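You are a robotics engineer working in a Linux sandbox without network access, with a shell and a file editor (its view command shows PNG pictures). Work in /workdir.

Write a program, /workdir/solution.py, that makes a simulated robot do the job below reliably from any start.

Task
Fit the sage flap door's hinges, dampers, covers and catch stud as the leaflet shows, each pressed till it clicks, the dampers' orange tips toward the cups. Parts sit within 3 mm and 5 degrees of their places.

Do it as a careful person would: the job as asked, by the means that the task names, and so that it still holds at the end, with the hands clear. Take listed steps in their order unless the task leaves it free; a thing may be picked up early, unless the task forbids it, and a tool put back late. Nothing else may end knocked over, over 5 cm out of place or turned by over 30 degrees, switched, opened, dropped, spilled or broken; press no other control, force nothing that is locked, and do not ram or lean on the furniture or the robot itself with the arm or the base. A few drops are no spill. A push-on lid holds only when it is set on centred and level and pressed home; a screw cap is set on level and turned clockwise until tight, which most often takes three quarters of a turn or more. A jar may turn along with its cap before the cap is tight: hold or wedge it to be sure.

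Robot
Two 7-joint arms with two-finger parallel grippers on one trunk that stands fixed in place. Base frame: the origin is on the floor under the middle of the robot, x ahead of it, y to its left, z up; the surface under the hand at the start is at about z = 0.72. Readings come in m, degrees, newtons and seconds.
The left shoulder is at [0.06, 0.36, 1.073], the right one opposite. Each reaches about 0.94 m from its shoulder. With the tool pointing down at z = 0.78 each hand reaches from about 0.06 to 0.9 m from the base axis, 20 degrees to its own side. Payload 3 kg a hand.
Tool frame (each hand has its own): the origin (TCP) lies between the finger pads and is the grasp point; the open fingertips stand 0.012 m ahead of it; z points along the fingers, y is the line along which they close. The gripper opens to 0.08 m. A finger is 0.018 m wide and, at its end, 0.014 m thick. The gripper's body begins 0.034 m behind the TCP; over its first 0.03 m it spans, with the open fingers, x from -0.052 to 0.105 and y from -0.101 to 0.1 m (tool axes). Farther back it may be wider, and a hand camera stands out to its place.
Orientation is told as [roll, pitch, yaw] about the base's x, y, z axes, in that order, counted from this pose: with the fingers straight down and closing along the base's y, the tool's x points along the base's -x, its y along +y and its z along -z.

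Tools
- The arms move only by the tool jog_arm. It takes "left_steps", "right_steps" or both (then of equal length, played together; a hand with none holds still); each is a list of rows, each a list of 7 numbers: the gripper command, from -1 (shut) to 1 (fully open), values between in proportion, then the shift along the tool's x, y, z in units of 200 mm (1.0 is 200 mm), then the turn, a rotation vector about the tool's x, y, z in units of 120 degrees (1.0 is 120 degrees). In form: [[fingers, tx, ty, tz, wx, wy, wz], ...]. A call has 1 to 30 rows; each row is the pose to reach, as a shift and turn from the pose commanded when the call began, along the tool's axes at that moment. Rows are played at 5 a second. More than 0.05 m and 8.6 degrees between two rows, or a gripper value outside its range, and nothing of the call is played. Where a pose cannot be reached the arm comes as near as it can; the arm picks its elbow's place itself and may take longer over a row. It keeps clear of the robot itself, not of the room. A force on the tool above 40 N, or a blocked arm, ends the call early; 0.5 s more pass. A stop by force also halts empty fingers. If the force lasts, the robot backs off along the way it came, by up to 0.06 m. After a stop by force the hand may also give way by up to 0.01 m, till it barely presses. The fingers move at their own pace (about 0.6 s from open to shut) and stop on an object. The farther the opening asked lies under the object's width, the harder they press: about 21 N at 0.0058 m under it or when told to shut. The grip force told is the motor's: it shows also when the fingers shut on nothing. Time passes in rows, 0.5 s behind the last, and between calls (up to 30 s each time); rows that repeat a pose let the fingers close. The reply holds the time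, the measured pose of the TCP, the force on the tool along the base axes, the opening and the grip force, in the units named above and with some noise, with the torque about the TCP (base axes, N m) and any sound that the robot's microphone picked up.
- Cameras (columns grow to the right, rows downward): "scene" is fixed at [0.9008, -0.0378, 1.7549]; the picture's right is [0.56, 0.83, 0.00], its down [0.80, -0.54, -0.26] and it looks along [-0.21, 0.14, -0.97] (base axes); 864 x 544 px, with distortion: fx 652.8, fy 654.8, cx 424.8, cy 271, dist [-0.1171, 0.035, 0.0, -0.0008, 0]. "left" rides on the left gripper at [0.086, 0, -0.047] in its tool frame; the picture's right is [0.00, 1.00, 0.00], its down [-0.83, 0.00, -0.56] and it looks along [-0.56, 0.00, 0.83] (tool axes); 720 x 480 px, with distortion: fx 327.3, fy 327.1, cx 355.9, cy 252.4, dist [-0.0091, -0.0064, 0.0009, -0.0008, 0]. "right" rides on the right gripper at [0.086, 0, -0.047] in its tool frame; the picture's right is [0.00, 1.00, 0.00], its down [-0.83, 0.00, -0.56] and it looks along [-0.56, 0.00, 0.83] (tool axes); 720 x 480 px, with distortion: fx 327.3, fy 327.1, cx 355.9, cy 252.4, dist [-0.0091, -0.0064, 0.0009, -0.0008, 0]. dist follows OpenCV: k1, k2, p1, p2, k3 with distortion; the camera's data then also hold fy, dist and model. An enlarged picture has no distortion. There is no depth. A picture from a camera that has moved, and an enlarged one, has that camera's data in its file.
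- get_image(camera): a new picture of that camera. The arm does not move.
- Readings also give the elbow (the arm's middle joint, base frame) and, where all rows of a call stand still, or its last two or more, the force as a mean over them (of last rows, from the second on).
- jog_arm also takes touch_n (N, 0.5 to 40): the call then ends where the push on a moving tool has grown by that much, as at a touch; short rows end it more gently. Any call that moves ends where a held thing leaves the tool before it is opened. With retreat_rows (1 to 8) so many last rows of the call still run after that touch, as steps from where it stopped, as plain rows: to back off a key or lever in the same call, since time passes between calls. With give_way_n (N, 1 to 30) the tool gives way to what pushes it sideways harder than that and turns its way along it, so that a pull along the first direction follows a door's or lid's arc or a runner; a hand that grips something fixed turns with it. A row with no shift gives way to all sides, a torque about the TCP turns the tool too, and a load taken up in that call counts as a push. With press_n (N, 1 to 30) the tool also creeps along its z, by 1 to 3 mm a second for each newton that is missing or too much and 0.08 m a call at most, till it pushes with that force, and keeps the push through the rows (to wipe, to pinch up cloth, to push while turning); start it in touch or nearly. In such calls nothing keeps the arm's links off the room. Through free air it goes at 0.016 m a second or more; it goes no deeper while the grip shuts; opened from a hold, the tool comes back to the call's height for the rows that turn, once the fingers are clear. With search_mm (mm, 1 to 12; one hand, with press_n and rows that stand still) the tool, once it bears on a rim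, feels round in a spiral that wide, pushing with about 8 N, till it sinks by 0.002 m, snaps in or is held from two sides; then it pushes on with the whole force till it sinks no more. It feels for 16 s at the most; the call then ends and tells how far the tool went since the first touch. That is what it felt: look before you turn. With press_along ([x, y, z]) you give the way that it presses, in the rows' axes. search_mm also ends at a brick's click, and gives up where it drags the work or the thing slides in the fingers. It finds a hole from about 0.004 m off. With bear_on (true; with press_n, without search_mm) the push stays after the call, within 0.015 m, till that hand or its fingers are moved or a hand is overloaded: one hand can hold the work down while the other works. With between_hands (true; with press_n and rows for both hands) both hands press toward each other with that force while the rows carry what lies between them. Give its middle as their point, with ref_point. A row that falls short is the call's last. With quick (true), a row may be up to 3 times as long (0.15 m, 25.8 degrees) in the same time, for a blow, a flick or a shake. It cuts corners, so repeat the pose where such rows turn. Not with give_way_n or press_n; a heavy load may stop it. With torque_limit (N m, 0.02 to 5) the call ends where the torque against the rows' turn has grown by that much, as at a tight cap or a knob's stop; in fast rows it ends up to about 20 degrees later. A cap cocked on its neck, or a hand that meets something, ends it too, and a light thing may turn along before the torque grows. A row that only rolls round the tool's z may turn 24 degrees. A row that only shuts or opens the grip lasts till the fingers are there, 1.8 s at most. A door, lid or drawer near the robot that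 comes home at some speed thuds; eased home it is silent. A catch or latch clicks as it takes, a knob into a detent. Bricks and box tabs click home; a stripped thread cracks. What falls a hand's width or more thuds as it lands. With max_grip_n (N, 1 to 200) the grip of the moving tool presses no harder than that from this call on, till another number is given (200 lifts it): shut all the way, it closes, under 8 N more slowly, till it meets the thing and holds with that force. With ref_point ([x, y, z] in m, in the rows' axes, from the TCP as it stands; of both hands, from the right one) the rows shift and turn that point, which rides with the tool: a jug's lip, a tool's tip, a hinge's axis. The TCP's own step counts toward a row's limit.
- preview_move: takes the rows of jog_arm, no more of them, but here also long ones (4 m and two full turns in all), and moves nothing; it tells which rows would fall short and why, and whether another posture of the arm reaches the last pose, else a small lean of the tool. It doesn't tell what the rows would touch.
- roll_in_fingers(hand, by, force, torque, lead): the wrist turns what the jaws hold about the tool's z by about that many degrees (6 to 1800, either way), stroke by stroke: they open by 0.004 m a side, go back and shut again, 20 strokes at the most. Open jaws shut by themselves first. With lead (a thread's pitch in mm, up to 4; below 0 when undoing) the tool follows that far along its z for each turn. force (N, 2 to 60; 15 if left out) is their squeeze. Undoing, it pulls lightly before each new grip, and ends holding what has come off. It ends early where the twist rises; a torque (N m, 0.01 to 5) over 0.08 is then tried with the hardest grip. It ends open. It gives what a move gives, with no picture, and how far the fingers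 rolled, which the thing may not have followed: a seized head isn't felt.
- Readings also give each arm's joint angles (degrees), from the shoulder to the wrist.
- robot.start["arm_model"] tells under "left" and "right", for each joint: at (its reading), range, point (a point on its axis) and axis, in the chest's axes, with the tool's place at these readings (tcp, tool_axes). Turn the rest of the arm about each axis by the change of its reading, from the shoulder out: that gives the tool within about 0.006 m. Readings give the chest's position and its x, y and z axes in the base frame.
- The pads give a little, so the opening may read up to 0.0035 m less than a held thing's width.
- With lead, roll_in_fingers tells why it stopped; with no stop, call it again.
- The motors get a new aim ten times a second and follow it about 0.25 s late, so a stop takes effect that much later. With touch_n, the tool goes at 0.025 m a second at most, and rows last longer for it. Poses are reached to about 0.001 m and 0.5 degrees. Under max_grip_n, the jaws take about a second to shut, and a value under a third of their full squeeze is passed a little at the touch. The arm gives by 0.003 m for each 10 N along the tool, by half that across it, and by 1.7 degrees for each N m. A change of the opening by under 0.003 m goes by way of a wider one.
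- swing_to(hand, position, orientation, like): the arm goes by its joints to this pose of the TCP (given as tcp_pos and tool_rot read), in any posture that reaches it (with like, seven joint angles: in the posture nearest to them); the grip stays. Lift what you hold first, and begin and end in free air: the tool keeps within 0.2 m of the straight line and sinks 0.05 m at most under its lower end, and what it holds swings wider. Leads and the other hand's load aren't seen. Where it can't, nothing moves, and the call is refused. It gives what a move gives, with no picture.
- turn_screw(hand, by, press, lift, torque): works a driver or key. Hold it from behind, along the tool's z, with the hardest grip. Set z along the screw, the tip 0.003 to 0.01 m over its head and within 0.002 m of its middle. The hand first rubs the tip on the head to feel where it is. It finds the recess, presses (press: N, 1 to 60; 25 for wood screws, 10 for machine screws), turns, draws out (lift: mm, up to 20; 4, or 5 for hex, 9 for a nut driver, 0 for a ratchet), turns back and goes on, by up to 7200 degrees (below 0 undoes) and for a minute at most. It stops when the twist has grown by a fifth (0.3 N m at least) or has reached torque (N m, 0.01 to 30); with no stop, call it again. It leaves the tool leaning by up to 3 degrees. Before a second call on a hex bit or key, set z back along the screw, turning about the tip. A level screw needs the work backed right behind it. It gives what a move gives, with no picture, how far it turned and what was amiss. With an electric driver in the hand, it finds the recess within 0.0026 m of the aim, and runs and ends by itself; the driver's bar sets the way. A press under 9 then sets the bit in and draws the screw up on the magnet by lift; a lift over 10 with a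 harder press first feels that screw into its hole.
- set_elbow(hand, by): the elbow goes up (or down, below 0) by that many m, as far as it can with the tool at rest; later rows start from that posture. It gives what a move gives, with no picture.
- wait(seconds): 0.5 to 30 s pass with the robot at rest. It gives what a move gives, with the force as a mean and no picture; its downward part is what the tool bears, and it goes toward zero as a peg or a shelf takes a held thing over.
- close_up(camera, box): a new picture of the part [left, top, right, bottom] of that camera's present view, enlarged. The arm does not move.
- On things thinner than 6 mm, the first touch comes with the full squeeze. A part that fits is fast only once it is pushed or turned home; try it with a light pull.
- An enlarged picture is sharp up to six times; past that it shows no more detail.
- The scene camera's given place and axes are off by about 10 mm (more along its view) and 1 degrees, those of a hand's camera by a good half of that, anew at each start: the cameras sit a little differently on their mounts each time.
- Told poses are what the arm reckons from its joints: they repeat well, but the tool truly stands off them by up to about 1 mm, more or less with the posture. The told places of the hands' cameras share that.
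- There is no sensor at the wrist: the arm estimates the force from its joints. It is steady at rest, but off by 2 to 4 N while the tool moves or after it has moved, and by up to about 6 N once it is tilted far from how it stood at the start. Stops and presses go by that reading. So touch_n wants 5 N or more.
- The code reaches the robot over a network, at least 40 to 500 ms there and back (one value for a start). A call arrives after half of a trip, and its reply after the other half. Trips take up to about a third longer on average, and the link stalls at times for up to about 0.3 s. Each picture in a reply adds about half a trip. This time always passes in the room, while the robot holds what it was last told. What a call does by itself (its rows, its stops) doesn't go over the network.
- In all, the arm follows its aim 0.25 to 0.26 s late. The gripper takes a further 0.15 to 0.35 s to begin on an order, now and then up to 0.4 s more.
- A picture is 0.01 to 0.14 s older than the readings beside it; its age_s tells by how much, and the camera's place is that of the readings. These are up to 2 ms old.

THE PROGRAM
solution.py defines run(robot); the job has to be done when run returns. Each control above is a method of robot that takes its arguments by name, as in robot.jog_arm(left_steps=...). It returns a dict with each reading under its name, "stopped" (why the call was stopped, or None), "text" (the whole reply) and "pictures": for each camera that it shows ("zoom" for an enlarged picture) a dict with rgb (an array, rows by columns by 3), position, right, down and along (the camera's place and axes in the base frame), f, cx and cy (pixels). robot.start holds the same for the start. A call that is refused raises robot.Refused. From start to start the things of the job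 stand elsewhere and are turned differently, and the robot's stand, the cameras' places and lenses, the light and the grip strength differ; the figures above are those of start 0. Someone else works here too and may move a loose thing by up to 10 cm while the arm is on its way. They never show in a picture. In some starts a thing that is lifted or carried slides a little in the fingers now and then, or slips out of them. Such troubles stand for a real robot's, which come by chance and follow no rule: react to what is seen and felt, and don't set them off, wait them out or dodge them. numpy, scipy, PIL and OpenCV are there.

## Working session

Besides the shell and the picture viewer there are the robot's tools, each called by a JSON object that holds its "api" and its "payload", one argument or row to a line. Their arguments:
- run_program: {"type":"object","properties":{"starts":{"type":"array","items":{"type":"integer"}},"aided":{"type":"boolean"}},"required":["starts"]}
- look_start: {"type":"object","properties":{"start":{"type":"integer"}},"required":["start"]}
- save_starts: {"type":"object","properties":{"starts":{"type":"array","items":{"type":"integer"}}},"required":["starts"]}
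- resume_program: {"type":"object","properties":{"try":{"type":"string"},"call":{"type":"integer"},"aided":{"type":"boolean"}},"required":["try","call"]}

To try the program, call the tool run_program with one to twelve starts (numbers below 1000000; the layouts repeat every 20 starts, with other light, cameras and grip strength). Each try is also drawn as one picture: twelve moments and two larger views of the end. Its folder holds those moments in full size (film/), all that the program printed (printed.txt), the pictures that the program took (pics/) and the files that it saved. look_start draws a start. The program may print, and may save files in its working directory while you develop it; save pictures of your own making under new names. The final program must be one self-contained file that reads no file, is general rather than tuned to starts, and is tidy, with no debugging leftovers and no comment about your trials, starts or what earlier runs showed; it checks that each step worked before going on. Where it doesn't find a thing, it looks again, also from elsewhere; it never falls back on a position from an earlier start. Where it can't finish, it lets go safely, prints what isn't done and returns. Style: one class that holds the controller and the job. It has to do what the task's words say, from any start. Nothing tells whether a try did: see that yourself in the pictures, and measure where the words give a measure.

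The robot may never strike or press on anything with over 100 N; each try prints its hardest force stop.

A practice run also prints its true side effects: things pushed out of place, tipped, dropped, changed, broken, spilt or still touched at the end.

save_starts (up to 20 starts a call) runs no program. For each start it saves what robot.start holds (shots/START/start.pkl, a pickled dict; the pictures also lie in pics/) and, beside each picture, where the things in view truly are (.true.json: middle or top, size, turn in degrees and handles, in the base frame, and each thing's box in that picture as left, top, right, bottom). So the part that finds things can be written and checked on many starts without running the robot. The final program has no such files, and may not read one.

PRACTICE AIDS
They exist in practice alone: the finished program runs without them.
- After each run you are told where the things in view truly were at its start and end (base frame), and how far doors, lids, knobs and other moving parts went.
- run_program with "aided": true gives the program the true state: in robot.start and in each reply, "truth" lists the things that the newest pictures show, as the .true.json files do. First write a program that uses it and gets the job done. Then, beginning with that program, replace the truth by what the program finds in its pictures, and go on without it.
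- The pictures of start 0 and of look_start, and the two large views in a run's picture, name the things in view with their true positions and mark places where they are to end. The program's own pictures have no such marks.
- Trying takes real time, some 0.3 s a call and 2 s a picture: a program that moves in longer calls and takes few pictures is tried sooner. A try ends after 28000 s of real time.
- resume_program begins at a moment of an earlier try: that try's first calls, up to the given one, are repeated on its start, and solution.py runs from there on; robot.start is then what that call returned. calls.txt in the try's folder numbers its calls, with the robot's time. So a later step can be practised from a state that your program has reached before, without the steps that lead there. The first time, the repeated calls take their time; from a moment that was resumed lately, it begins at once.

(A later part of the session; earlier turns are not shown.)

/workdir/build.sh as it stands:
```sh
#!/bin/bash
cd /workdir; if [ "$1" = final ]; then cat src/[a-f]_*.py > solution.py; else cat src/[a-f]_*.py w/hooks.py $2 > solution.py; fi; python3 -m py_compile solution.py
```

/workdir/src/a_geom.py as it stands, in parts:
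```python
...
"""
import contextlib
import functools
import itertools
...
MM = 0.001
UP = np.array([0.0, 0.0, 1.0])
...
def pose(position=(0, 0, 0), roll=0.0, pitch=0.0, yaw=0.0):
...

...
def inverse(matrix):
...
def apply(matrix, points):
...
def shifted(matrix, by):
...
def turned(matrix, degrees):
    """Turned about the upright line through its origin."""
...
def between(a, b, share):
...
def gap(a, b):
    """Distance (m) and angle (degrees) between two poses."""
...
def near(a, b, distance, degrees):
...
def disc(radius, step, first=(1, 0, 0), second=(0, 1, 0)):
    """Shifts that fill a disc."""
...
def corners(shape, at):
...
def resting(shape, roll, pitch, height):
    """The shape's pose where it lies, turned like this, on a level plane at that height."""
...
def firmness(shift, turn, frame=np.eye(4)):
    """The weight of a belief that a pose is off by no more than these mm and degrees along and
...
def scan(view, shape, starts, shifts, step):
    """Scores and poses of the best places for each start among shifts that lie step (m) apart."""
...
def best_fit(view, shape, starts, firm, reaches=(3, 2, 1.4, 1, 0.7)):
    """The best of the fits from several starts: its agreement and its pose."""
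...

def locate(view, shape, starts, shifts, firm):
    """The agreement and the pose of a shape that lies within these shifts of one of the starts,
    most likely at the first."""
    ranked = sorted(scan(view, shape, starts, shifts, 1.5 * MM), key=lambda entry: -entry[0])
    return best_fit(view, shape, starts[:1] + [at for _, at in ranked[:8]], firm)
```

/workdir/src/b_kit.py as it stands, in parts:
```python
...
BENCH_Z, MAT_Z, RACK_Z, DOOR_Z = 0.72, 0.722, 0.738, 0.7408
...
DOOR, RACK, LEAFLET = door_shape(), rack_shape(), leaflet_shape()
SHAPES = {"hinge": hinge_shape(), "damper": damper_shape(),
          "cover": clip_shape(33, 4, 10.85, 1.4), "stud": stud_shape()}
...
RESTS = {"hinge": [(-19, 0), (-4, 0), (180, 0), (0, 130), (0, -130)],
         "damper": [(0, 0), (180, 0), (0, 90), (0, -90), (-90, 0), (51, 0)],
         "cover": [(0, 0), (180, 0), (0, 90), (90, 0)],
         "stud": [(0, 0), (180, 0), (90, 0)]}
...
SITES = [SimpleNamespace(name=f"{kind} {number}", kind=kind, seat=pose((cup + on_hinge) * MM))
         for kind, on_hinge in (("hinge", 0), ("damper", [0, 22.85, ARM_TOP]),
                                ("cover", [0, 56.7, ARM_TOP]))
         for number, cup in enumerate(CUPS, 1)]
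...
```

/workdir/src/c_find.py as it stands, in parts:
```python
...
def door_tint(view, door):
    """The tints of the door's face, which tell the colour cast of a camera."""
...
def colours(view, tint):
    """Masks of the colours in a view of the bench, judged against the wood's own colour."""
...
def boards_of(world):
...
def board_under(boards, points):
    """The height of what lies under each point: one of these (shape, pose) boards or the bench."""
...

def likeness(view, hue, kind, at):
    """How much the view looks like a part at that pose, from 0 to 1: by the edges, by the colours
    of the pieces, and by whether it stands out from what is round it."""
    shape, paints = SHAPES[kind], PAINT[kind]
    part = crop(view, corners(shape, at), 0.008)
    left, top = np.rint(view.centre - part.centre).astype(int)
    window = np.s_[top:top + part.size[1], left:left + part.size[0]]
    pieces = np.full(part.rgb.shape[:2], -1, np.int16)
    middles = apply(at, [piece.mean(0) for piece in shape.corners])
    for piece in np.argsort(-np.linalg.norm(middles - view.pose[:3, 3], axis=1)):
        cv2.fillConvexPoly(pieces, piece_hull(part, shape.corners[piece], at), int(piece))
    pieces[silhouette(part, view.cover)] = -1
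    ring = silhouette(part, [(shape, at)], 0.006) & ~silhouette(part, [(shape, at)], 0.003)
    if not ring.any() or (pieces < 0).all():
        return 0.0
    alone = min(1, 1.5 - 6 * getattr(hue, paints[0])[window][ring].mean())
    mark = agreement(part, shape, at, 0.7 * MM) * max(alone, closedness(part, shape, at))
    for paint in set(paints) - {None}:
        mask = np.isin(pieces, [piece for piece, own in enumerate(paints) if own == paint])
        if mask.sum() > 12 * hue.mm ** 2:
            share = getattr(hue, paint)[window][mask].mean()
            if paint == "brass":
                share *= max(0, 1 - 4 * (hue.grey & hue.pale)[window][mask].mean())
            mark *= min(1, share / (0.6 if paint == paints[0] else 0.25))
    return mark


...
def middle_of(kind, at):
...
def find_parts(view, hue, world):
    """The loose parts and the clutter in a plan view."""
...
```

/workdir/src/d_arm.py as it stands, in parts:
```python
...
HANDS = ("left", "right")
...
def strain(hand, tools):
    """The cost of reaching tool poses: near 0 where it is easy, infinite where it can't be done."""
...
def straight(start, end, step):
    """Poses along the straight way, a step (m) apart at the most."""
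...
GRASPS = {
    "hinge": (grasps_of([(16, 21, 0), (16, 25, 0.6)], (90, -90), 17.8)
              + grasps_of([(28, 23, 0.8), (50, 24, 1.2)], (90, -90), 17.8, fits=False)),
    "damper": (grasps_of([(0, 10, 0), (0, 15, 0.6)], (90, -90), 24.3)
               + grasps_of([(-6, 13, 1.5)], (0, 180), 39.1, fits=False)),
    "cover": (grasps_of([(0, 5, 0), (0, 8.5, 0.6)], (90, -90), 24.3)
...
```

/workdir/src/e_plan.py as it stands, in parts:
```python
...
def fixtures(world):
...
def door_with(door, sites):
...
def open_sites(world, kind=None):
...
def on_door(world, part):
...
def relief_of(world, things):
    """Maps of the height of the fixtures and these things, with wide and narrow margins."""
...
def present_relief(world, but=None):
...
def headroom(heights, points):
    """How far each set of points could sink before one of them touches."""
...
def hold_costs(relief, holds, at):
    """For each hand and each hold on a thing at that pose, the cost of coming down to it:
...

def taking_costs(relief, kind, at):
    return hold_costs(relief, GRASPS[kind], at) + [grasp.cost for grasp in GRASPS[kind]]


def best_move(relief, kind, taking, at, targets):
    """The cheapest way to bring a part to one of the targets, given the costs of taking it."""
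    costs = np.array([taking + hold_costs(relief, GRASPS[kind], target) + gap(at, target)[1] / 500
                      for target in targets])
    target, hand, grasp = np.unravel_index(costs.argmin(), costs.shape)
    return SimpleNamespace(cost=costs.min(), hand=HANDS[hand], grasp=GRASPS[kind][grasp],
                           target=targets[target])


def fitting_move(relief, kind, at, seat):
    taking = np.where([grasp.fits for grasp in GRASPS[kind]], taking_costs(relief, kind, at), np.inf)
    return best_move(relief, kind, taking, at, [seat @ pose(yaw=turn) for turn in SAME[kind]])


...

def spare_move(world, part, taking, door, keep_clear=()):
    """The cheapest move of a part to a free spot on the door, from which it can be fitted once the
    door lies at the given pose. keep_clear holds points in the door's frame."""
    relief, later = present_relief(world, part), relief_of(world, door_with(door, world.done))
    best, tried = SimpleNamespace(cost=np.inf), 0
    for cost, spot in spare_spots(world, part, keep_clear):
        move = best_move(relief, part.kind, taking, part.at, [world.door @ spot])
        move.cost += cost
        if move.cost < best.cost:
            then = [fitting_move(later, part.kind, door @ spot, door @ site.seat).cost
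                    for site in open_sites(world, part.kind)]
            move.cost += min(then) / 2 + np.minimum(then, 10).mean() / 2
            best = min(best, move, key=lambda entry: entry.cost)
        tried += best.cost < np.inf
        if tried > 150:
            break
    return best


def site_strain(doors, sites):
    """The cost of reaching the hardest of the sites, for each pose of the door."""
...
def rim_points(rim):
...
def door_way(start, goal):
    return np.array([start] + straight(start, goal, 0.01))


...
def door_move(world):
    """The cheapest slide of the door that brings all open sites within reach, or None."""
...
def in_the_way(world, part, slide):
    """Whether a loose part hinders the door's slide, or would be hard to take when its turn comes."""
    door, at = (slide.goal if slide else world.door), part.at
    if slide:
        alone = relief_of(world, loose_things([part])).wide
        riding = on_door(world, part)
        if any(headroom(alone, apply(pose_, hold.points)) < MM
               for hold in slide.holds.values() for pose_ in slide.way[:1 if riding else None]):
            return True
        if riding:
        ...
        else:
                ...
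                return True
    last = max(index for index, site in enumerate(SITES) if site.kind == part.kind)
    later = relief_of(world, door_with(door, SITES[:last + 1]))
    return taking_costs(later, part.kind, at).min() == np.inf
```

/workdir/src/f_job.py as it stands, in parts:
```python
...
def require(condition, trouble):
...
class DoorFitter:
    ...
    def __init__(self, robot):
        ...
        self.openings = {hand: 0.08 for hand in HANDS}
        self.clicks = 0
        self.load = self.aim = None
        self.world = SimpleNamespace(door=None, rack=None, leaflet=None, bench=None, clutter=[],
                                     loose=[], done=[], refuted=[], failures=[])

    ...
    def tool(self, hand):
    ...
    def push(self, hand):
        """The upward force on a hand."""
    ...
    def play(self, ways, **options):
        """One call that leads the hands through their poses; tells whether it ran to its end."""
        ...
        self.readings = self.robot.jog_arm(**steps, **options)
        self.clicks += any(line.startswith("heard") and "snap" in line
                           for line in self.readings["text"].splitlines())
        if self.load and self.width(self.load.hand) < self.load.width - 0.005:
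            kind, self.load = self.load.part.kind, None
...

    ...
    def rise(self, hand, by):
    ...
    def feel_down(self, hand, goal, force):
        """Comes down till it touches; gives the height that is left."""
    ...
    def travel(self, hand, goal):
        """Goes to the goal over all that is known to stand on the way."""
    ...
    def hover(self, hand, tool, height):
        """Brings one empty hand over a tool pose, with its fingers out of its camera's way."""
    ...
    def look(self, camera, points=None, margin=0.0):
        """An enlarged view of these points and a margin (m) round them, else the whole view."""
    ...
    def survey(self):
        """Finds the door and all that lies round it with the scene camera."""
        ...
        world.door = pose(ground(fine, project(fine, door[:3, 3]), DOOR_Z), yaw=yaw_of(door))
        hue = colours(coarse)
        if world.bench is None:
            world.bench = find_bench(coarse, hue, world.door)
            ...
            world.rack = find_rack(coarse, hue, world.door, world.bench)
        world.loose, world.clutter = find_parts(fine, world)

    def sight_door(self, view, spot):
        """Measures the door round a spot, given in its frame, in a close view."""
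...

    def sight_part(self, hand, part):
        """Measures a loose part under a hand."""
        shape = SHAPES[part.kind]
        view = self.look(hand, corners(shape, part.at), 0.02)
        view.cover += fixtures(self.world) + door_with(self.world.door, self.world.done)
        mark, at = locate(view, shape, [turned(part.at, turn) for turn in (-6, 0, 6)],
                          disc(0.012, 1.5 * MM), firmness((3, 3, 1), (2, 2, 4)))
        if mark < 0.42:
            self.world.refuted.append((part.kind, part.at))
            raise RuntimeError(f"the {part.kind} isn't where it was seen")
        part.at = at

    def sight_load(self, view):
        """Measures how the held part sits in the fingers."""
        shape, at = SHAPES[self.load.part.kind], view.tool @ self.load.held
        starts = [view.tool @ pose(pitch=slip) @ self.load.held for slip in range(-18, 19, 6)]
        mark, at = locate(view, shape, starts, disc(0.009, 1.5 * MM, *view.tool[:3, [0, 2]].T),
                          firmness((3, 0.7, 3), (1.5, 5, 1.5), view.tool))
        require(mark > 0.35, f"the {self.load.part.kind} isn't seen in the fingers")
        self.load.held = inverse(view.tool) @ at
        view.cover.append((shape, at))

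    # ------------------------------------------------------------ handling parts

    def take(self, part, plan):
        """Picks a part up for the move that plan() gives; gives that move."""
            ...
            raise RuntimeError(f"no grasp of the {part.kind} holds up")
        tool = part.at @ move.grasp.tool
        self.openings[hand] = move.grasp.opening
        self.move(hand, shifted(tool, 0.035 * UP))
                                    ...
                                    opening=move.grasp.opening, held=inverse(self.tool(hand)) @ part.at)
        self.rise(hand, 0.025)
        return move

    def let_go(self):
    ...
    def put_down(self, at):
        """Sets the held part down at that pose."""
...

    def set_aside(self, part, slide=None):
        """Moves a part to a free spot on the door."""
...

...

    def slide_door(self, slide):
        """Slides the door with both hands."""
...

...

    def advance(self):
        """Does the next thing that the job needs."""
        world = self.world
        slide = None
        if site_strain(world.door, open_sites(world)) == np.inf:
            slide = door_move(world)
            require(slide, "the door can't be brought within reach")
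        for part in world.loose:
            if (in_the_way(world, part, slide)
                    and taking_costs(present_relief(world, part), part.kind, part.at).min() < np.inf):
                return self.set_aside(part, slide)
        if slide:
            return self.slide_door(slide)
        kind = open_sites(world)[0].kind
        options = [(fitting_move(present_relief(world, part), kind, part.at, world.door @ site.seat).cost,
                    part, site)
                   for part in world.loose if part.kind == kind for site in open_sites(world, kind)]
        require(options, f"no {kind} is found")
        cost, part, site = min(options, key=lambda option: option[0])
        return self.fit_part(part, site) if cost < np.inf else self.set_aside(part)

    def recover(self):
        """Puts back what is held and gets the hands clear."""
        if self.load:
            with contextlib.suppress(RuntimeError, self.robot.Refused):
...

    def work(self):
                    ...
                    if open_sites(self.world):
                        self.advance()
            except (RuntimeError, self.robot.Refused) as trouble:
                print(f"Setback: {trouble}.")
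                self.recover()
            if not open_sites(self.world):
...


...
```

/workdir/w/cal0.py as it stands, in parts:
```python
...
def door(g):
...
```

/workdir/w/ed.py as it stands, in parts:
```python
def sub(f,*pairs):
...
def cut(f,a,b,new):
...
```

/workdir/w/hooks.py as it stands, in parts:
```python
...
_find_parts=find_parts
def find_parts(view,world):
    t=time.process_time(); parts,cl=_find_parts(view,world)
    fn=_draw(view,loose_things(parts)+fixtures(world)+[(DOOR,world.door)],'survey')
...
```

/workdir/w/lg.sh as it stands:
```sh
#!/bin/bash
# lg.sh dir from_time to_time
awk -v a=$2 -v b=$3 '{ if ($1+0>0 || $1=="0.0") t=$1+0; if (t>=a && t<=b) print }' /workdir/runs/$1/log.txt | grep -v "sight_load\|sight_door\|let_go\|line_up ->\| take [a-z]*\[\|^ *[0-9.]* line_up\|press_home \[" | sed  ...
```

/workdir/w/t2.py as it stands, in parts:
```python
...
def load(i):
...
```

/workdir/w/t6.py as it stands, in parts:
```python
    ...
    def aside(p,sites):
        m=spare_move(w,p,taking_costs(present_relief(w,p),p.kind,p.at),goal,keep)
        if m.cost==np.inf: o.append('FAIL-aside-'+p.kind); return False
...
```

View /workdir/shots/6/pics/000_scene.png

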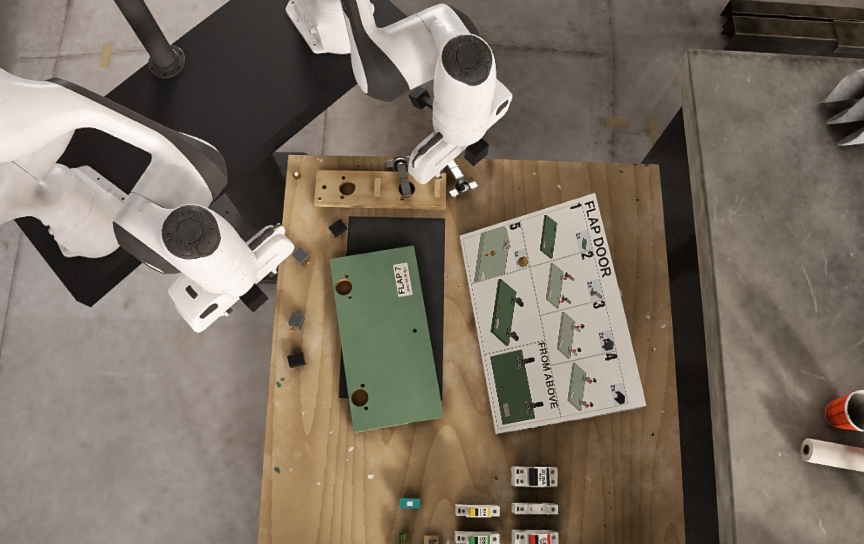

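```bash
cd /workdir; python3 - <<'E'
import sys; sys.path.insert(0,'w')
from ed import *
cut('src/a_geom.py','def locate(view',None,'''def locate(view, shape, starts, shifts, firm):
    """The agreement and the pose of a shape that lies within these shifts of one of the starts,
    most likely at the first."""
    ranked = sorted(scan(view, shape, starts, shifts, 1.5 * MM), key=lambda entry: -entry[0])
    expected = best_fit(view, shape, starts[:1], firm)
    found = best_fit(view, shape, [at for _, at in ranked[:8]], firm)
    return found if found[0] > expected[0] + 0.04 else expected
''')
sub('src/e_plan.py',
'''def taking_costs(relief, kind, at):
    return hold_costs(relief, GRASPS[kind], at) + [grasp.cost for grasp in GRASPS[kind]]
''','''def taking_costs(relief, kind, at):
    """For each hand and each grasp, the cost of taking a part; it is high under an overhang."""
    rim = rim_points(corners(SHAPES[kind], at))
    roofed = headroom(relief.wide, np.c_[rim, np.full(len(rim), DOOR_Z + 0.015)]) < 0
    return hold_costs(relief, GRASPS[kind], at) + [grasp.cost + 5 * roofed for grasp in GRASPS[kind]]


def can_take(world, part):
    return taking_costs(present_relief(world, part), part.kind, part.at).min() < np.inf
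''',
'''def fitting_move(relief, kind, at, seat):
    taking = np.where([grasp.fits for grasp in GRASPS[kind]], taking_costs(relief, kind, at), np.inf)
''','''def fitting_move(relief, kind, at, seat, habit=0.0):
    taking = np.where([grasp.fits for grasp in GRASPS[kind]], taking_costs(relief, kind, at) + habit, np.inf)
''',
'''    return SimpleNamespace(cost=costs.min(), hand=HANDS[hand], grasp=GRASPS[kind][grasp],
                           target=targets[target])
''','''    habit = np.zeros_like(taking)
    habit[hand, grasp] = -0.6
    return SimpleNamespace(cost=costs.min(), hand=HANDS[hand], grasp=GRASPS[kind][grasp],
                           target=targets[target], habit=habit)
''',
'''def spare_move(world, part, taking, door, keep_clear=()):''','''def spare_move(world, part, door, keep_clear=(), habit=0.0):''',
'''    best, tried = SimpleNamespace(cost=np.inf), 0
''','''    taking = taking_costs(relief, part.kind, part.at) + habit
    best, tried = SimpleNamespace(cost=np.inf), 0
''',
'''    return np.array([start] + straight(start, goal, 0.01))
''','''    farthest = np.linalg.norm(corners(DOOR, goal) - corners(DOOR, start), axis=1).max()
    return np.array([between(start, goal, share) for share in np.linspace(0, 1, int(farthest / 0.012) + 3)])
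''')
cut('src/e_plan.py','    last = max(index for index',None,'''    last = max(index for index, site in enumerate(SITES) if site.kind == part.kind)
    bare, later = (taking_costs(relief_of(world, door_with(door, sites)), part.kind, at).min()
                   for sites in (world.done, SITES[:last + 1]))
    seats = KDTree(np.vstack([rim_points(corners(*thing))
                              for thing in door_with(door, open_sites(world))[1:]]))
    on_seat = on_door(world, part) and seats.query(rim_points(corners(SHAPES[part.kind], at)))[0].min() < 0.012
    return on_seat or later == np.inf or later > bare + 2.5
''')
f='src/f_job.py'
sub(f,'''        self.clicks = 0
        self.load = self.aim = None
''','''        self.sounds = collections.Counter()
        self.load = self.aim = self.slide = None
''',
'''        self.clicks += any(line.startswith("heard") and "snap" in line
                           for line in self.readings["text"].splitlines())
''','''        self.sounds.update(sound for line in self.readings["text"].splitlines()
                           for sound in ("snap", "pop") if line.startswith("heard") and sound in line)
''',
'''        hue = colours(coarse)
''','''        tint = door_tint(fine, world.door)
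        hue = colours(coarse, tint)
''',
'''find_parts(fine, world)
''','''find_parts(fine, colours(fine, tint), world)
        self.slide = None
''',
'''for slip in range(-18, 19, 6)]''','''for slip in (0, -6, 6, -12, 12, -18, 18)]''')
cut(f,'    def sight_part(','    def sight_load(','''    def sight_part(self, hand, part):
        """Measures a loose part under a hand; in doubt it tries every way that the part can lie."""
        world, shape = self.world, SHAPES[part.kind]
        view = self.look(hand, corners(shape, part.at), 0.02)
        view.cover += fixtures(world) + door_with(world.door, world.done)
        shifts, firm = disc(0.012, 1.5 * MM), firmness((3, 3, 2), (2, 2, 4))
        mark, at = locate(view, shape, [turned(part.at, turn) for turn in (0, -6, 6)], shifts, firm)
        if mark < 0.48 or part.kind == "stud":
            mark, at = locate(view, shape, [at] + ways_to_lie(world, part), shifts, firm)
        if mark < 0.42:
            world.refuted.append((part.kind, part.at))
            raise RuntimeError(f"the {part.kind} isn't where it was seen")
        part.at = unspun(part.kind, at)

    def sight_site(self, hand, site):
        """Whether the part at a site under a hand sits home."""
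        world, shape = self.world, SHAPES[site.kind]
        view = self.look(hand, corners(shape, world.door @ site.seat), 0.015)
        view.cover += door_with(world.door, [other for other in world.done if other is not site])
        seat = world.door @ site.seat
        mark, at = best_fit(view, shape, [seat, shifted(seat, 4 * MM * UP)], firmness((2, 2, 2), (2, 2, 2)))
        return mark > 0.3 and near(seat, at, 0.003, 5)

''')
cut(f,'    def take(','        tool = part.at @ move.grasp.tool\n','''    def approach(self, part, plan):
        """Brings a hand over a part and measures it. Gives the move that plan(habit) makes of
        that, or None if the closer look rules it out."""
        move = plan(0.0)
        require(move.cost < np.inf, f"there is no way to move the {part.kind}")
        for _ in range(4):
            hand = move.hand
            self.hover(hand, part.at @ move.grasp.tool, 0.05)
            self.sight_part(hand, part)
            move = plan(move.habit)
            if move.cost == np.inf:
                return None
            over = shifted(part.at @ move.grasp.tool, 0.05 * UP)
            if move.hand == hand and near(self.tool(hand), over, 0.025, 25):
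                return move
        raise RuntimeError(f"no grasp of the {part.kind} holds up")

    def take(self, part, move):
        hand = move.hand
''')
sub(f,'''        self.rise(hand, 0.025)
        return move
''','''        self.rise(hand, 0.025)
''')
cut(f,'    def set_aside(','    def slide_door(','''    def set_aside(self, part):
        """Moves a part to a free spot on the door."""
        world, slide = self.world, self.slide
        keep_clear = np.vstack([hold.points for hold in slide.holds.values()]) if slide else ()
        move = self.approach(part, lambda habit: spare_move(
            world, part, slide.goal if slide else world.door, keep_clear, habit))
        if move:
            self.take(part, move)
            self.put_down(move.target)

    def line_up(self, site, seat):
        """Brings the held part right over its seat (door's frame); gives the tool's pose for when
        it is home."""
        hand, shape = self.load.hand, SHAPES[site.kind]
        for height in (0.035, 0.022, 0.022, 0.022):
            home = self.world.door @ seat @ inverse(self.load.held)
            self.travel(hand, shifted(home, height * UP))
            view = self.look(hand, np.vstack([corners(shape, self.tool(hand) @ self.load.held),
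                                              apply(self.world.door @ seat, disc(0.035, 0.01))]), 0.008)
            self.sight_load(view)
            self.sight_door(view, seat)
            expected, home = home, self.world.door @ seat @ inverse(self.load.held)
            if height < 0.03 and near(expected, home, 2 * MM, 4):
                break
        self.move(hand, shifted(home, 0.016 * UP))
        return home

    def press_home(self, home):
        """Presses the held part down till it clicks; tells whether it did."""
        hand, clicks, rest = self.load.hand, self.sounds["snap"], self.push(self.load.hand)
        self.feel_down(hand, shifted(home, -0.002 * UP), 7)
        for force in (10, 16, 24):
            if self.sounds["snap"] == clicks:
                self.play({hand: [self.tool(hand)] * 6}, press_n=force,
                          press_along=[float(-v) for v in self.tool(hand)[2, :3]])
        ease = np.clip((self.push(hand) - rest - 2) * 0.5 * MM, 0, 0.012)
        self.play({hand: [shifted(self.tool(hand), ease * UP)]})
        return self.sounds["snap"] > clicks

    def fit_part(self, part, site):
        world = self.world
        move = self.approach(part, lambda habit: fitting_move(
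            present_relief(world, part), part.kind, part.at, world.door @ site.seat, habit))
        if not move:
            return
        self.take(part, move)
        seat = inverse(world.door) @ move.target
        for _ in range(3):
            if self.press_home(self.line_up(site, seat)):
                break
            self.rise(move.hand, 0.025)
        else:
            raise RuntimeError(f"{site.name} doesn't click")
        self.let_go()
        require(self.sight_site(move.hand, site), f"{site.name} isn't in its place")
        world.done.append(site)

    def inspect(self):
        """Looks at all the fitted parts, and opens the sites of those that have come off."""
        world = self.world
        for site in world.done[::-1]:
            grasps = GRASPS[site.kind]
            tools = np.array([world.door @ site.seat @ grasp.tool for grasp in grasps])
            costs = np.array([strain(hand, tools) for hand in HANDS]) + [grasp.cost for grasp in grasps]
            hand, grasp = np.unravel_index(costs.argmin(), costs.shape)
            self.hover(HANDS[hand], tools[grasp], 0.045)
            self.sight_door(self.look(HANDS[hand], apply(world.door @ site.seat, disc(0.05, 0.01))), site.seat)
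            if not self.sight_site(HANDS[hand], site):
                world.done = [other for other in world.done if other is not site]
        self.sounds["pop"] = 0
        self.survey()

''')
cut(f,'    def advance(','    def recover(','''    def advance(self):
        """Does the next thing that the job needs."""
        world = self.world
        if not self.slide and site_strain(world.door, open_sites(world)) == np.inf:
            self.slide = door_move(world)
            require(self.slide, "the door can't be brought within reach")
        for part in world.loose:
            if in_the_way(world, part, self.slide) and can_take(world, part):
                return self.set_aside(part)
        if self.slide:
            return self.slide_door(self.slide)
        kind = open_sites(world)[0].kind
        options = [(fitting_move(present_relief(world, part), kind, part.at, world.door @ site.seat).cost,
                    part, site)
                   for part in world.loose if part.kind == kind for site in open_sites(world, kind)]
        require(options, f"no {kind} is found")
        cost, part, site = min(options, key=lambda option: option[0])
        if cost < np.inf:
            return self.fit_part(part, site)
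        movable = [other for other in world.loose if can_take(world, other)]
        require(movable, f"the {kind} can't be taken")
        return self.set_aside(min(movable, key=lambda other: gap(other.at, part.at)[0]))

''')
sub(f,'''                        self.advance()
''','''                        self.advance()
                    if self.sounds["pop"]:
                        self.inspect()
''')
sub('src/a_geom.py','import contextlib\n','import collections\nimport contextlib\n')
sub('src/c_find.py','''def likeness(view''','''def unspun(kind, at):
    """The same pose, but for a stud that stands on end without its meaningless turn."""
    return turned(at, -np.degrees(np.arctan2(at[1, 0], at[0, 0]))) if kind == "stud" and abs(at[2, 2]) > 0.8 else at


def ways_to_lie(world, part):
    """Poses of all the ways in which a part might lie at its place."""
    shape = SHAPES[part.kind]
    middle = middle_of(part.kind, part.at)
    heights = set(board_under(boards_of(world), corners(shape, part.at)))
    return [pose([*middle[:2], height], yaw=yaw) @ resting(shape, *rest, 0)
            for height in heights for rest in RESTS[part.kind]
            for yaw in range(0, 1 if part.kind == "stud" and rest[0] != 90 else 360, 10)]


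def likeness(view''')
sub('w/hooks.py','def find_parts(view,world):','def find_parts(view,hue,world):','_find_parts(view,world)','_find_parts(view,hue,world)')
sub('w/t6.py',"m=spare_move(w,p,taking_costs(present_relief(w,p),p.kind,p.at),goal,keep)","m=spare_move(w,p,goal,keep)")
E
./build.sh; export OMP_NUM_THREADS=1 OPENBLAS_NUM_THREADS=1; (timeout 500 python3 w/t6.py 0 1 2 3 4 5 6 7 8 9 > w/o1.txt 2>&1 &  timeout 500 python3 w/t6.py 10 11 12 13 14 15 16 17 18 19 > w/o2.txt 2>&1; wait); cat w/o1.txt w/o2.txt
```

```text
0 inf slide(-20,-49,-24){'l':(-115,86),'r':(173,-83)} h1L0:0.5 h2R20:1.2 d1L0:0.7 d2R20:1.5 c1L0:0.7 c2R20:2.0 sdL0:0.5 3s
1 0.3 h1L0:0.4 h2R0:0.5 d2R0:0.5 d1L0:0.8 c1L0:0.6 c2R10:0.7 sdL0:0.4 1s
2 inf slide(-23,-21,-24){'l':(-115,86),'r':(173,-83)} h1L0:0.6 h2R20:1.2 d2R10:1.1 d1R20:1.3 c1L0:0.6 c2R20:1.4 sdR0:0.5 5s
3 1.7 h1L0:0.4 h2R20:1.2 d1L0:0.6 aside-dL* d2R20:1.2 c1L0:0.7 c2R20:2.8 sdR0:0.5 4s
4 1.7 h1L0:0.4 h2R20:1.3 d1L0:0.6 d2L10:2.1 c1L0:0.6 c2R20:2.0 sdR0:0.5 1s
5 inf slide(-20,-54,-24){'l':(-115,86),'r':(173,-83)} h1L20:1.2 h2R20:1.3 d1L20:1.4 aside-dR* d2R20:1.2 c1L20:1.8 c2R20:2.1 sdL10:1.0 7s
6 0.3 h2L0:0.6 h1R0:2.5 d2R0:0.5 d1R10:1.0 c2R0:0.5 c1R10:0.8 sdL0:0.6 1s
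7 inf slide(-10,-34,-27){'l':(-115,86),'r':(173,-83)} aside-cL aside-dR aside-cR h1L0:0.5 h2R20:1.2 d1L0:0.6 d2R10:2.7 c1L0:0.6 c2R20:1.7 sdL0:0.6 18s
8 1.2 h1L0:0.4 h2L20:1.0 d1L0:0.8 d2L0:3.9 c1L0:0.6 c2L20:1.7 sdL0:0.5 1s
9 0.3 h2R0:0.5 h1L0:0.7 d2R0:0.4 d1R0:0.7 c2R0:0.4 c1R0:0.6 sdR0:0.4 1s
10 1.0 h2L0:0.8 h1R0:1.0 d2R0:0.6 d1R10:3.3 c2R0:0.5 c1R20:2.1 sdR20:1.2 2s
11 inf slide(-24,-101,-28){'l':(-115,86),'r':(173,-83)} aside-cL aside-cR h1L0:0.6 h2R10:0.9 d1L0:0.7 d2R10:1.3 c1L10:0.9 c2R20:1.1 sdR20:1.1 12s
12 0.3 aside-cL h2L0:0.7 h1L0:0.8 d2L0:0.7 d1L0:3.0 c2L0:0.5 c1R0:1.8 sdL0:0.5 6s
13 1.6 h1L0:0.4 h2L10:2.9 d1L0:0.9 d2L20:3.2 c1L0:0.6 aside-cR c2L20:2.0 sdL0:0.5 4s
14 1.5 h1L0:0.4 h2R20:1.3 d1R10:1.1 aside-dL* d2R20:1.3 c1L0:0.5 c2L10:2.1 sdR0:0.5 4s
15 0.8 h1L0:0.4 h2R0:0.8 d1L0:0.6 d2R0:1.0 c1R10:0.8 c2R20:1.2 sdL0:0.5 1s
16 inf slide(-8,-23,-15){'l':(-115,86),'r':(173,-83)} h1L0:0.6 h2R20:1.3 d1L0:0.7 d2R10:1.9 c1L0:0.7 c2R10:1.8 sdR0:0.5 5s
17 0.2 h2L0:0.5 h1R0:1.0 d1R0:0.5 d2L0:0.7 c1R0:0.4 c2L0:0.6 sdL10:0.8 1s
18 inf slide(-16,-96,-28){'l':(-115,86),'r':(173,-83)} aside-dL h1L0:0.5 h2R20:1.2 d1L0:0.6 d2R0:2.6 c1L0:0.7 c2R20:1.5 sdL0:1.8 8s
19 1.6 h1L0:0.4 h2R20:1.3 d1L0:0.6 d2R10:1.5 c1L0:0.6 c2R20:1.8 sdR0:0.5 1s
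```

{"api": "run_program", "payload": {
  "starts": [40,42,45,47,51,56]
}}

```text
start 40: the program ran to its end; ended at 626 s after 418 calls; force stops 0; side effects: none; picture: runs/014_start40/film.png
truly, at the start (base frame, m): sage flap door middle [0.725, 0.0, 0.731], turned -41.0 degrees; press-in hinge middle [0.464, 0.117, 0.746], turned -45.0 degrees; soft-close damper middle [0.555, -0.079, 0.731], turned -133.0 degrees; arm cover middle [0.451, -0.039, 0.727], turned -19.0 degrees; press-in hinge middle [0.556, 0.209, 0.746], turned -45.0 degrees; soft-close damper middle [0.584, -0.149, 0.731], turned -127.0 degrees; arm cover middle [0.76, -0.252, 0.727], turned -15.0 degrees; catch stud middle [0.347, 0.055, 0.73], turned -108.0 degrees
truly, at the end (base frame, m): sage flap door middle [0.689, -0.03, 0.731], turned -68.0 degrees; press-in hinge middle [0.738, 0.113, 0.749], turned -69.0 degrees; soft-close damper middle [0.725, 0.108, 0.768], turned -68.0 degrees; arm cover middle [0.762, 0.123, 0.762], turned -69.0 degrees; press-in hinge middle [0.825, -0.1, 0.749], turned -68.0 degrees; soft-close damper middle [0.812, -0.105, 0.768], turned -68.0 degrees; arm cover middle [0.849, -0.09, 0.762], turned -68.0 degrees; catch stud middle [0.35, 0.056, 0.729], turned -87.0 degrees
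Setback: stud doesn't click.
Setback: the stud can't be taken.
Setback: the stud can't be taken.
Setback: the stud can't be taken.
Setback: the stud can't be taken.
Setback: the stud can't be taken.
Setback: the stud can't be taken.
Setback: the stud can't be taken.
Setback: the stud can't be taken.
Setback: the stud can't be taken.
Setback: the stud can't be taken.
Setback: the stud can't be taken.
Not done: stud.
sim 577s real 864s cpu 143s

start 42: the program ran to its end; ended at 1741 s after 899 calls; force stops 0; side effects: none; picture: runs/014_start42/film.png
truly, at the start (base frame, m): sage flap door middle [0.702, -0.058, 0.731], turned -43.0 degrees; press-in hinge middle [0.383, -0.032, 0.733], turned 50.0 degrees; soft-close damper middle [0.678, -0.306, 0.731], turned 38.0 degrees; arm cover middle [0.553, -0.161, 0.727], turned -14.0 degrees; press-in hinge middle [0.52, 0.174, 0.746], turned -45.0 degrees; soft-close damper middle [0.753, -0.294, 0.731], turned -149.0 degrees; arm cover middle [0.48, -0.019, 0.729], turned 137.0 degrees; catch stud middle [0.54, -0.075, 0.73], turned -161.0 degrees; flap door leaflet middle [0.823, 0.238, 0.794], turned -41.0 degrees
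truly, at the end (base frame, m): sage flap door middle [0.651, -0.046, 0.731], turned -79.0 degrees; press-in hinge middle [0.77, -0.14, 0.749], turned -79.0 degrees; soft-close damper middle [0.714, 0.083, 0.768], turned -80.0 degrees; arm cover middle [0.753, 0.09, 0.762], turned 99.0 degrees; press-in hinge middle [0.727, 0.086, 0.749], turned -80.0 degrees; soft-close damper middle [0.756, -0.143, 0.768], turned -79.0 degrees; arm cover middle [0.796, -0.135, 0.762], turned 101.0 degrees; catch stud middle [0.59, -0.057, 0.741], turned -151.0 degrees
Setback: cover 1 doesn't click.
Setback: the cover isn't where it was seen.
Setback: cover 1 doesn't click.
Setback: cover 1 doesn't click.
Setback: cover 1 doesn't click.
Setback: cover 1 doesn't click.
Setback: cover 1 doesn't click.
Setback: cover 1 doesn't click.
Setback: cover 1 doesn't click.
Setback: cover 1 doesn't click.
All parts are fitted.
sim 1741s real 1850s cpu 235s

start 45: the program ran to its end; ended at 8821 s after 3828 calls; force stops 1, the hardest at 40 N; side effects: none; picture: runs/014_start45/film.png
truly, at the start (base frame, m): sage flap door middle [0.775, -0.061, 0.731], turned -53.0 degrees; press-in hinge middle [0.545, -0.078, 0.733], turned 48.0 degrees; soft-close damper middle [0.355, 0.059, 0.731], turned 71.0 degrees; arm cover middle [0.431, -0.006, 0.727], turned -149.0 degrees; press-in hinge middle [0.607, 0.162, 0.735], turned 5.0 degrees; soft-close damper middle [0.507, 0.003, 0.731], turned 150.0 degrees; arm cover middle [0.587, -0.181, 0.727], turned 44.0 degrees; catch stud middle [0.426, 0.237, 0.73], turned 158.0 degrees
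truly, at the end (base frame, m): sage flap door middle [0.725, -0.074, 0.731], turned -75.0 degrees; press-in hinge middle [0.85, -0.16, 0.749], turned -75.0 degrees; soft-close damper middle [0.355, 0.059, 0.731], turned 71.0 degrees; arm cover middle [0.646, 0.06, 0.748], turned 106.0 degrees; press-in hinge middle [0.791, 0.062, 0.749], turned -75.0 degrees; soft-close damper middle [0.778, 0.059, 0.768], turned -75.0 degrees; arm cover middle [0.651, -0.036, 0.748], turned -75.0 degrees; catch stud middle [0.699, 0.013, 0.751], turned 81.0 degrees
Setback: the hinge isn't where it was seen.
Setback: the cover slipped out of the fingers.
Setback: the cover slipped out of the fingers.
Setback: the cover slipped out of the fingers.
Not done: damper 2, cover 1, cover 2, stud.
sim 8821s real 8212s cpu 2945s

start 47: the program ran to its end; ended at 688 s after 317 calls; force stops 0; side effects: none; picture: runs/014_start47/film.png
truly, at the start (base frame, m): sage flap door middle [0.695, 0.046, 0.731], turned -46.0 degrees; press-in hinge middle [0.464, 0.188, 0.746], turned -45.0 degrees; soft-close damper middle [0.434, 0.262, 0.731], turned -99.0 degrees; arm cover middle [0.568, -0.003, 0.727], turned 48.0 degrees; press-in hinge middle [0.556, 0.28, 0.746], turned -45.0 degrees; soft-close damper middle [0.591, -0.063, 0.731], turned -3.0 degrees; arm cover middle [0.686, -0.198, 0.727], turned -175.0 degrees; catch stud middle [0.522, 0.023, 0.73], turned -81.0 degrees
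truly, at the end (base frame, m): sage flap door middle [0.665, -0.013, 0.731], turned -71.0 degrees; press-in hinge middle [0.723, 0.127, 0.749], turned -71.0 degrees; soft-close damper middle [0.783, -0.095, 0.768], turned -71.0 degrees; arm cover middle [0.747, 0.136, 0.762], turned 108.0 degrees; press-in hinge middle [0.796, -0.091, 0.749], turned -71.0 degrees; soft-close damper middle [0.71, 0.123, 0.768], turned -71.0 degrees; arm cover middle [0.821, -0.082, 0.762], turned 108.0 degrees; catch stud middle [0.606, -0.033, 0.741], turned -93.0 degrees
Setback: the cover isn't where it was seen.
Setback: the cover slipped out of the fingers.
All parts are fitted.
sim 688s real 777s cpu 152s

start 51: the program ran to its end; ended at 593 s after 337 calls; force stops 0; side effects: none; picture: runs/014_start51/film.png
truly, at the start (base frame, m): sage flap door middle [0.764, -0.04, 0.731], turned -44.0 degrees; press-in hinge middle [0.499, 0.082, 0.746], turned -45.0 degrees; soft-close damper middle [0.507, -0.061, 0.731], turned -16.0 degrees; arm cover middle [0.625, -0.098, 0.729], turned 163.0 degrees; press-in hinge middle [0.591, 0.174, 0.746], turned -45.0 degrees; soft-close damper middle [0.541, -0.131, 0.731], turned 160.0 degrees; arm cover middle [0.723, -0.217, 0.727], turned 70.0 degrees; catch stud middle [0.398, 0.022, 0.73], turned 87.0 degrees
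truly, at the end (base frame, m): sage flap door middle [0.688, -0.112, 0.731], turned -71.0 degrees; press-in hinge middle [0.745, 0.029, 0.749], turned -72.0 degrees; soft-close damper middle [0.805, -0.193, 0.768], turned -71.0 degrees; arm cover middle [0.77, 0.037, 0.762], turned 109.0 degrees; press-in hinge middle [0.819, -0.189, 0.749], turned -71.0 degrees; soft-close damper middle [0.732, 0.025, 0.768], turned -72.0 degrees; arm cover middle [0.843, -0.18, 0.762], turned 109.0 degrees; catch stud middle [0.629, -0.131, 0.741], turned 75.0 degrees
Setback: cover 1 doesn't click.
All parts are fitted.
sim 592s real 743s cpu 111s

start 56: the program ran to its end; ended at 794 s after 437 calls; force stops 0; side effects: none; picture: runs/014_start56/film.png
truly, at the start (base frame, m): sage flap door middle [0.696, -0.051, 0.731], turned -51.0 degrees; press-in hinge middle [0.325, 0.059, 0.733], turned -17.0 degrees; soft-close damper middle [0.566, -0.138, 0.731], turned -159.0 degrees; arm cover middle [0.463, -0.036, 0.727], turned 161.0 degrees; press-in hinge middle [0.52, 0.174, 0.746], turned -45.0 degrees; soft-close damper middle [0.473, -0.097, 0.731], turned -32.0 degrees; arm cover middle [0.778, -0.295, 0.727], turned 115.0 degrees; catch stud middle [0.603, -0.225, 0.73], turned -57.0 degrees
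truly, at the end (base frame, m): sage flap door middle [0.665, -0.038, 0.731], turned -70.0 degrees; press-in hinge middle [0.798, -0.112, 0.749], turned -70.0 degrees; soft-close damper middle [0.785, -0.117, 0.768], turned -70.0 degrees; arm cover middle [0.744, 0.113, 0.762], turned 111.0 degrees; press-in hinge middle [0.719, 0.104, 0.749], turned -70.0 degrees; soft-close damper middle [0.707, 0.099, 0.768], turned -70.0 degrees; arm cover middle [0.822, -0.103, 0.762], turned 110.0 degrees; catch stud middle [0.607, -0.059, 0.741], turned -137.0 degrees
Setback: hinge 1 doesn't click.
Setback: cover 1 doesn't click.
Setback: the cover isn't where it was seen.
All parts are fitted.
sim 794s real 1009s cpu 154s
```

```bash
cd /workdir; grep -n "fit_part\|##\|slide_door\|set_aside" runs/014_start40/log.txt | cut -c1-150 | head -24; t=$(grep "fit_part stud" runs/014_start40/log.txt | head -1 | awk '{print int($1)}'); w/lg.sh 014_start40 $t $((t+90))
```

```text
29:  72.2 set_aside cover[759.2 -252.5 731.6 | 1.8 -3.6 -14.8]
42: 127.3 slide_door goal[684.6 -31.9 740.8 | 0.0 0.0 -69.0]
64: 193.1 fit_part hinge[441.0 95.8 738.0 | -1.3 1.7 -45.7] hinge 1
97: 244.8 fit_part hinge[532.7 187.4 738.0 | -2.3 -1.5 -44.7] hinge 2
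131: 289.3 fit_part damper[559.5 -82.9 729.8 | -0.1 -0.2 -133.1] damper 1
189: 346.6 fit_part damper[588.5 -153.0 729.5 | -0.3 -0.4 -127.6] damper 2
223: 384.8 fit_part cover[450.9 -39.3 731.7 | -0.7 -0.3 161.0] cover 1
260: 430.2 fit_part cover[657.6 -111.9 751.5 | 0.1 0.6 112.2] cover 2
293: 470.9 fit_part stud[347.5 55.2 729.9 | -0.4 0.4 -0.7] stud
399: 559.7 ## Setback: stud doesn't click.
408: 577.3 ## Setback: the stud can't be taken.
414: 577.3 ## Setback: the stud can't be taken.
420: 577.3 ## Setback: the stud can't be taken.
426: 577.3 ## Setback: the stud can't be taken.
432: 577.3 ## Setback: the stud can't be taken.
438: 577.3 ## Setback: the stud can't be taken.
444: 577.3 ## Setback: the stud can't be taken.
450: 577.3 ## Setback: the stud can't be taken.
456: 577.3 ## Setback: the stud can't be taken.
462: 577.3 ## Setback: the stud can't be taken.
468: 577.3 ## Setback: the stud can't be taken.
470: 577.3 ## Not done: stud.
471: 577.3 ## sim 577s real 864s cpu 143s
 470.9 sight_site right cover 2
 470.9 fit o096_cover 0.80 [849.9 -89.5 765.3 | 0.3 -0.2 -68.0]
 470.9 sight_site -> True
 470.9 fit_part stud[347.5 55.2 729.9 | -0.4 0.4 -0.7] stud
 470.9 approach stud[347.5 55.2 729.9 | -0.4 0.4 -0.7] 
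 488.4 sight_part left stud[347.5 55.2 729.9 | -0.4 0.4 -0.7]
 488.4 fit o097_stud 0.71 [345.7 56.7 728.9 | -0.4 0.3 -0.7]
 488.4 fit o098_stud 0.71 [345.4 56.7 729.2 | -0.3 0.5 5.5]
 488.4 fit o099_stud 0.71 [345.8 56.7 728.8 | -0.3 0.4 -0.7]
 488.4 fit o100_stud 0.71 [345.8 56.7 728.8 | -0.3 0.4 -0.7]
 488.4 approach -> left cost -0.1 grasp [0.0 0.0 14.5 | 0.0 0.0 0.0] open 30
 493.6 play left 9 {'touch_n': 8} left [ 0.4 0.2 -0.1] 0.2deg z 743.2 F [1.0, 1.7, 0.8] w 0.0296
 495.2 play left 3 {} left [-0.4 -0.1 0. ] 0.0deg z 743.2 F [2.0, 1.53, 0.41] w 0.0167
 496.4 play left 3 {} left [ 0.1 -0.6 0.4] 0.1deg z 768.6 F [2.3, 0.8, 1.0] w 0.0167
 499.6 fit o101_stud 0.32 [631.9 -52.7 778.3 | -0.4 0.7 -8.0]
 499.6 fit o102_stud 0.38 [624.4 -52.0 782.5 | -0.4 9.5 -8.0]
 499.6 held [7.7 -0.2 9.5 | 179.8 -9.5 179.9]
 499.6 fit o103_site 0.78 [631.0 -52.1 741.7 | -0.2 0.2 -8.0]
 499.6 fit o104_site 0.78 [631.0 -52.0 741.8 | -0.2 0.2 -8.0]
 503.1 fit o105_stud 0.40 [631.8 -53.1 763.1 | -0.1 0.9 -8.0]
 503.1 fit o106_stud 0.38 [628.4 -52.7 771.5 | 0.1 18.2 -7.9]
 503.1 held [7.4 -0.2 9.7 | 179.7 -10.3 179.9]
 503.1 fit o107_site 0.74 [630.9 -52.1 741.3 | -0.1 0.2 -8.0]
 503.1 fit o108_site 0.74 [630.9 -52.1 741.3 | -0.1 0.2 -8.0]
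 506.9 play left 5 {'touch_n': 7} left [ 0. 0.7 14. ] 0.2deg z 764.1 F [0.9, 2.6, -0.6] w 0.0167 TOUCH
 508.7 play left 6 {'press_n': 10} left [ 0.5 -0.3 -1. ] 0.3deg z 763.1 F [0.94, 2.42, 9.67] w 0.0167
 510.5 play left 6 {'press_n': 16} left [ 0.2 -0.3 -0.3] 0.1deg z 762.8 F [2.07, 2.95, 14.3] w 0.0167
 512.3 play left 6 {'press_n': 24} left [ 1.1 -0.5 -3.7] 0.4deg z 759.1 F [1.89, 2.86, 21.19] w 0.0167
 513.2 play left 1 {} left [-0.9 0.3 -9.1] 0.5deg z 759.3 F [4.1, -0.4, 5.8] w 0.0167 J [-93.2, -84.3, 111.3, 87.4, 84.2, 58.8, -6.9]
 513.2 press_home -> False
 514.4 play left 3 {} left [-1.1 0.7 -3. ] 0.3deg z 781.3 F [2.1, 0.9, 0.1] w 0.0167
 515.9 fit o109_stud 0.17 [630.4 -52.4 775.2 | -0.3 0.8 -8.0]
 515.9 fit o110_stud 0.47 [627.9 -51.8 783.6 | -0.2 -5.5 -8.0]
 515.9 held [9.3 0.1 2.3 | 179.8 -4.5 179.9]
 515.9 fit o111_site 0.72 [630.8 -52.2 741.0 | -0.1 0.1 -8.0]
 515.9 fit o112_site 0.72 [630.8 -52.2 741.0 | -0.1 0.1 -8.0]
 519.4 fit o113_stud 0.36 [631.1 -51.8 763.0 | -0.3 -0.1 -7.8]
 519.4 fit o114_stud 0.44 [637.6 -52.7 768.5 | -0.7 6.3 -7.8]
 519.4 held [2.7 0.3 -3.0 | 179.4 -10.6 179.9]
 519.4 fit o115_site 0.74 [631.1 -52.2 741.0 | -0.1 0.1 -8.1]
 519.4 fit o116_site 0.74 [631.1 -52.2 741.0 | -0.1 0.1 -8.1]
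 522.9 fit o117_stud 0.49 [630.6 -51.6 762.9 | -0.6 -0.4 -7.8]
 522.9 fit o118_stud 0.50 [628.8 -51.3 764.2 | -0.6 -6.2 -7.8]
 522.9 held [3.0 0.4 -3.2 | 179.1 -10.4 179.9]
 522.9 fit o119_site 0.76 [631.5 -52.4 740.8 | -0.1 0.1 -8.1]
 522.9 fit o120_site 0.76 [631.5 -52.4 740.8 | -0.1 0.1 -8.1]
 525.6 play left 1 {} left [-0.4 0.1 4.8] 0.4deg z 759.0 F [-2.5, 5.8, 10.8] w 0.0167 J [-92.8, -84.2, 111.5, 87.5, 82.7, 58.5, -6.3]
 526.7 play left 6 {'touch_n': 7} left [-0.3 -0.2 22.8] 0.4deg z 759.0 F [0.5, 1.3, 1.5] w 0.017 TOUCH
 528.5 play left 6 {'press_n': 10} left [ 0.7 -0.4 0.1] 0.4deg z 759.1 F [-0.97, 2.28, 8.71] w 0.017
 530.2 play left 6 {'press_n': 16} left [ 0.4 -0.3 -0.2] 0.4deg z 758.9 F [0.19, 2.68, 15.09] w 0.017
 532.0 play left 6 {'press_n': 24} left [ 1. -0.5 -4.2] 0.3deg z 754.7 F [-0.05, 3.76, 19.91] w 0.0167
 532.8 press_home -> False
 534.0 play left 3 {} left [-1.6 0.9 -9.6] 0.6deg z 770.1 F [1.7, -1.2, 0.4] w 0.0167 J [-92.7, -82.9, 111.1, 88.1, 82.0, 59.2, -6.6]
 536.4 fit o121_stud 0.43 [631.6 -52.7 778.8 | -0.4 1.6 -8.3]
 536.4 fit o122_stud 0.59 [624.3 -51.5 779.9 | -0.3 18.7 -8.1]
 536.4 held [9.2 0.6 -8.7 | 179.1 -29.4 179.9]
 536.4 fit o123_site 0.77 [631.3 -52.3 740.8 | -0.1 0.0 -8.1]
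 536.4 fit o124_site 0.77 [631.3 -52.3 740.8 | -0.1 0.0 -8.1]
 539.3 play left 3 {} left [0.4 0.3 0.2] 0.2deg z 773.3 F [-0.7, 0.8, 0.0] w 0.0167
 540.0 fit o125_stud 0.53 [630.7 -51.7 763.1 | -0.0 0.4 -8.1]
 540.0 fit o126_stud 0.53 [631.0 -51.7 763.2 | -0.1 2.8 -8.1]
 540.0 held [9.1 0.8 -8.7 | 179.0 -29.7 179.9]
 540.0 fit o127_site 0.61 [630.5 -50.4 740.8 | -0.1 0.0 -7.7]
 540.0 fit o128_site 0.61 [630.4 -49.7 740.8 | -0.1 -0.0 -7.9]
 544.5 fit o129_stud 0.54 [631.0 -50.5 763.1 | 0.0 0.2 -7.6]
 544.5 fit o130_stud 0.54 [631.0 -50.5 763.1 | 0.0 0.2 -7.6]
 544.5 held [9.0 0.9 -8.6 | 178.9 -29.8 179.9]
 544.5 fit o131_site 0.61 [629.6 -48.5 740.9 | -0.2 0.0 -7.3]
 544.5 fit o132_site 0.61 [629.1 -47.1 740.9 | -0.2 -0.0 -7.7]
 548.7 fit o133_stud 0.54 [629.0 -48.9 763.3 | -0.3 0.1 -7.4]
 548.7 fit o134_stud 0.53 [631.4 -49.2 763.4 | -0.4 -0.4 -7.5]
 548.7 held [9.1 0.8 -8.7 | 178.9 -30.0 179.9]
 548.7 fit o135_site 0.56 [628.8 -46.9 741.0 | -0.2 -0.1 -7.2]
 548.7 fit o136_site 0.56 [628.3 -45.7 741.0 | -0.2 -0.1 -7.5]
 552.4 play left 6 {'touch_n': 7} left [ 0.4 -0.3 20.1] 0.2deg z 756.1 F [2.1, 1.9, 1.9] w 0.0167 TOUCH
 554.1 play left 6 {'press_n': 10} left [ 0. 0.1 -0.2] 0.5deg z 755.9 F [1.23, 1.26, 8.51] w 0.0167
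 556.0 play left 6 {'press_n': 16} left [ 0. 0.1 -0.1] 0.1deg z 755.8 F [0.25, 2.63, 15.14] w 0.0167
 557.7 play left 6 {'press_n': 24} left [-0.1 0. 0. ] 0.2deg z 755.8 F [-1.34, 3.88, 23.26] w 0.0167
 558.5 play left 1 {} left [ 0.1 -0.1 -9.1] 0.5deg z 755.9 F [1.4, 0.2, 6.3] w 0.0167 J [-87.7, -84.4, 117.6, 94.5, 91.7, 32.3, -11.2]
 558.5 press_home -> False
 559.7 play left 3 {} left [-0.1 0.7 -2.8] 0.3deg z 778.1 F [0.3, 3.4, 0.5] w 0.0167
 559.7 ## Setback: stud doesn't click.
 559.7 recover
 559.7 put_down [345.8 56.7 728.8 | -0.3 0.4 0.0]
```

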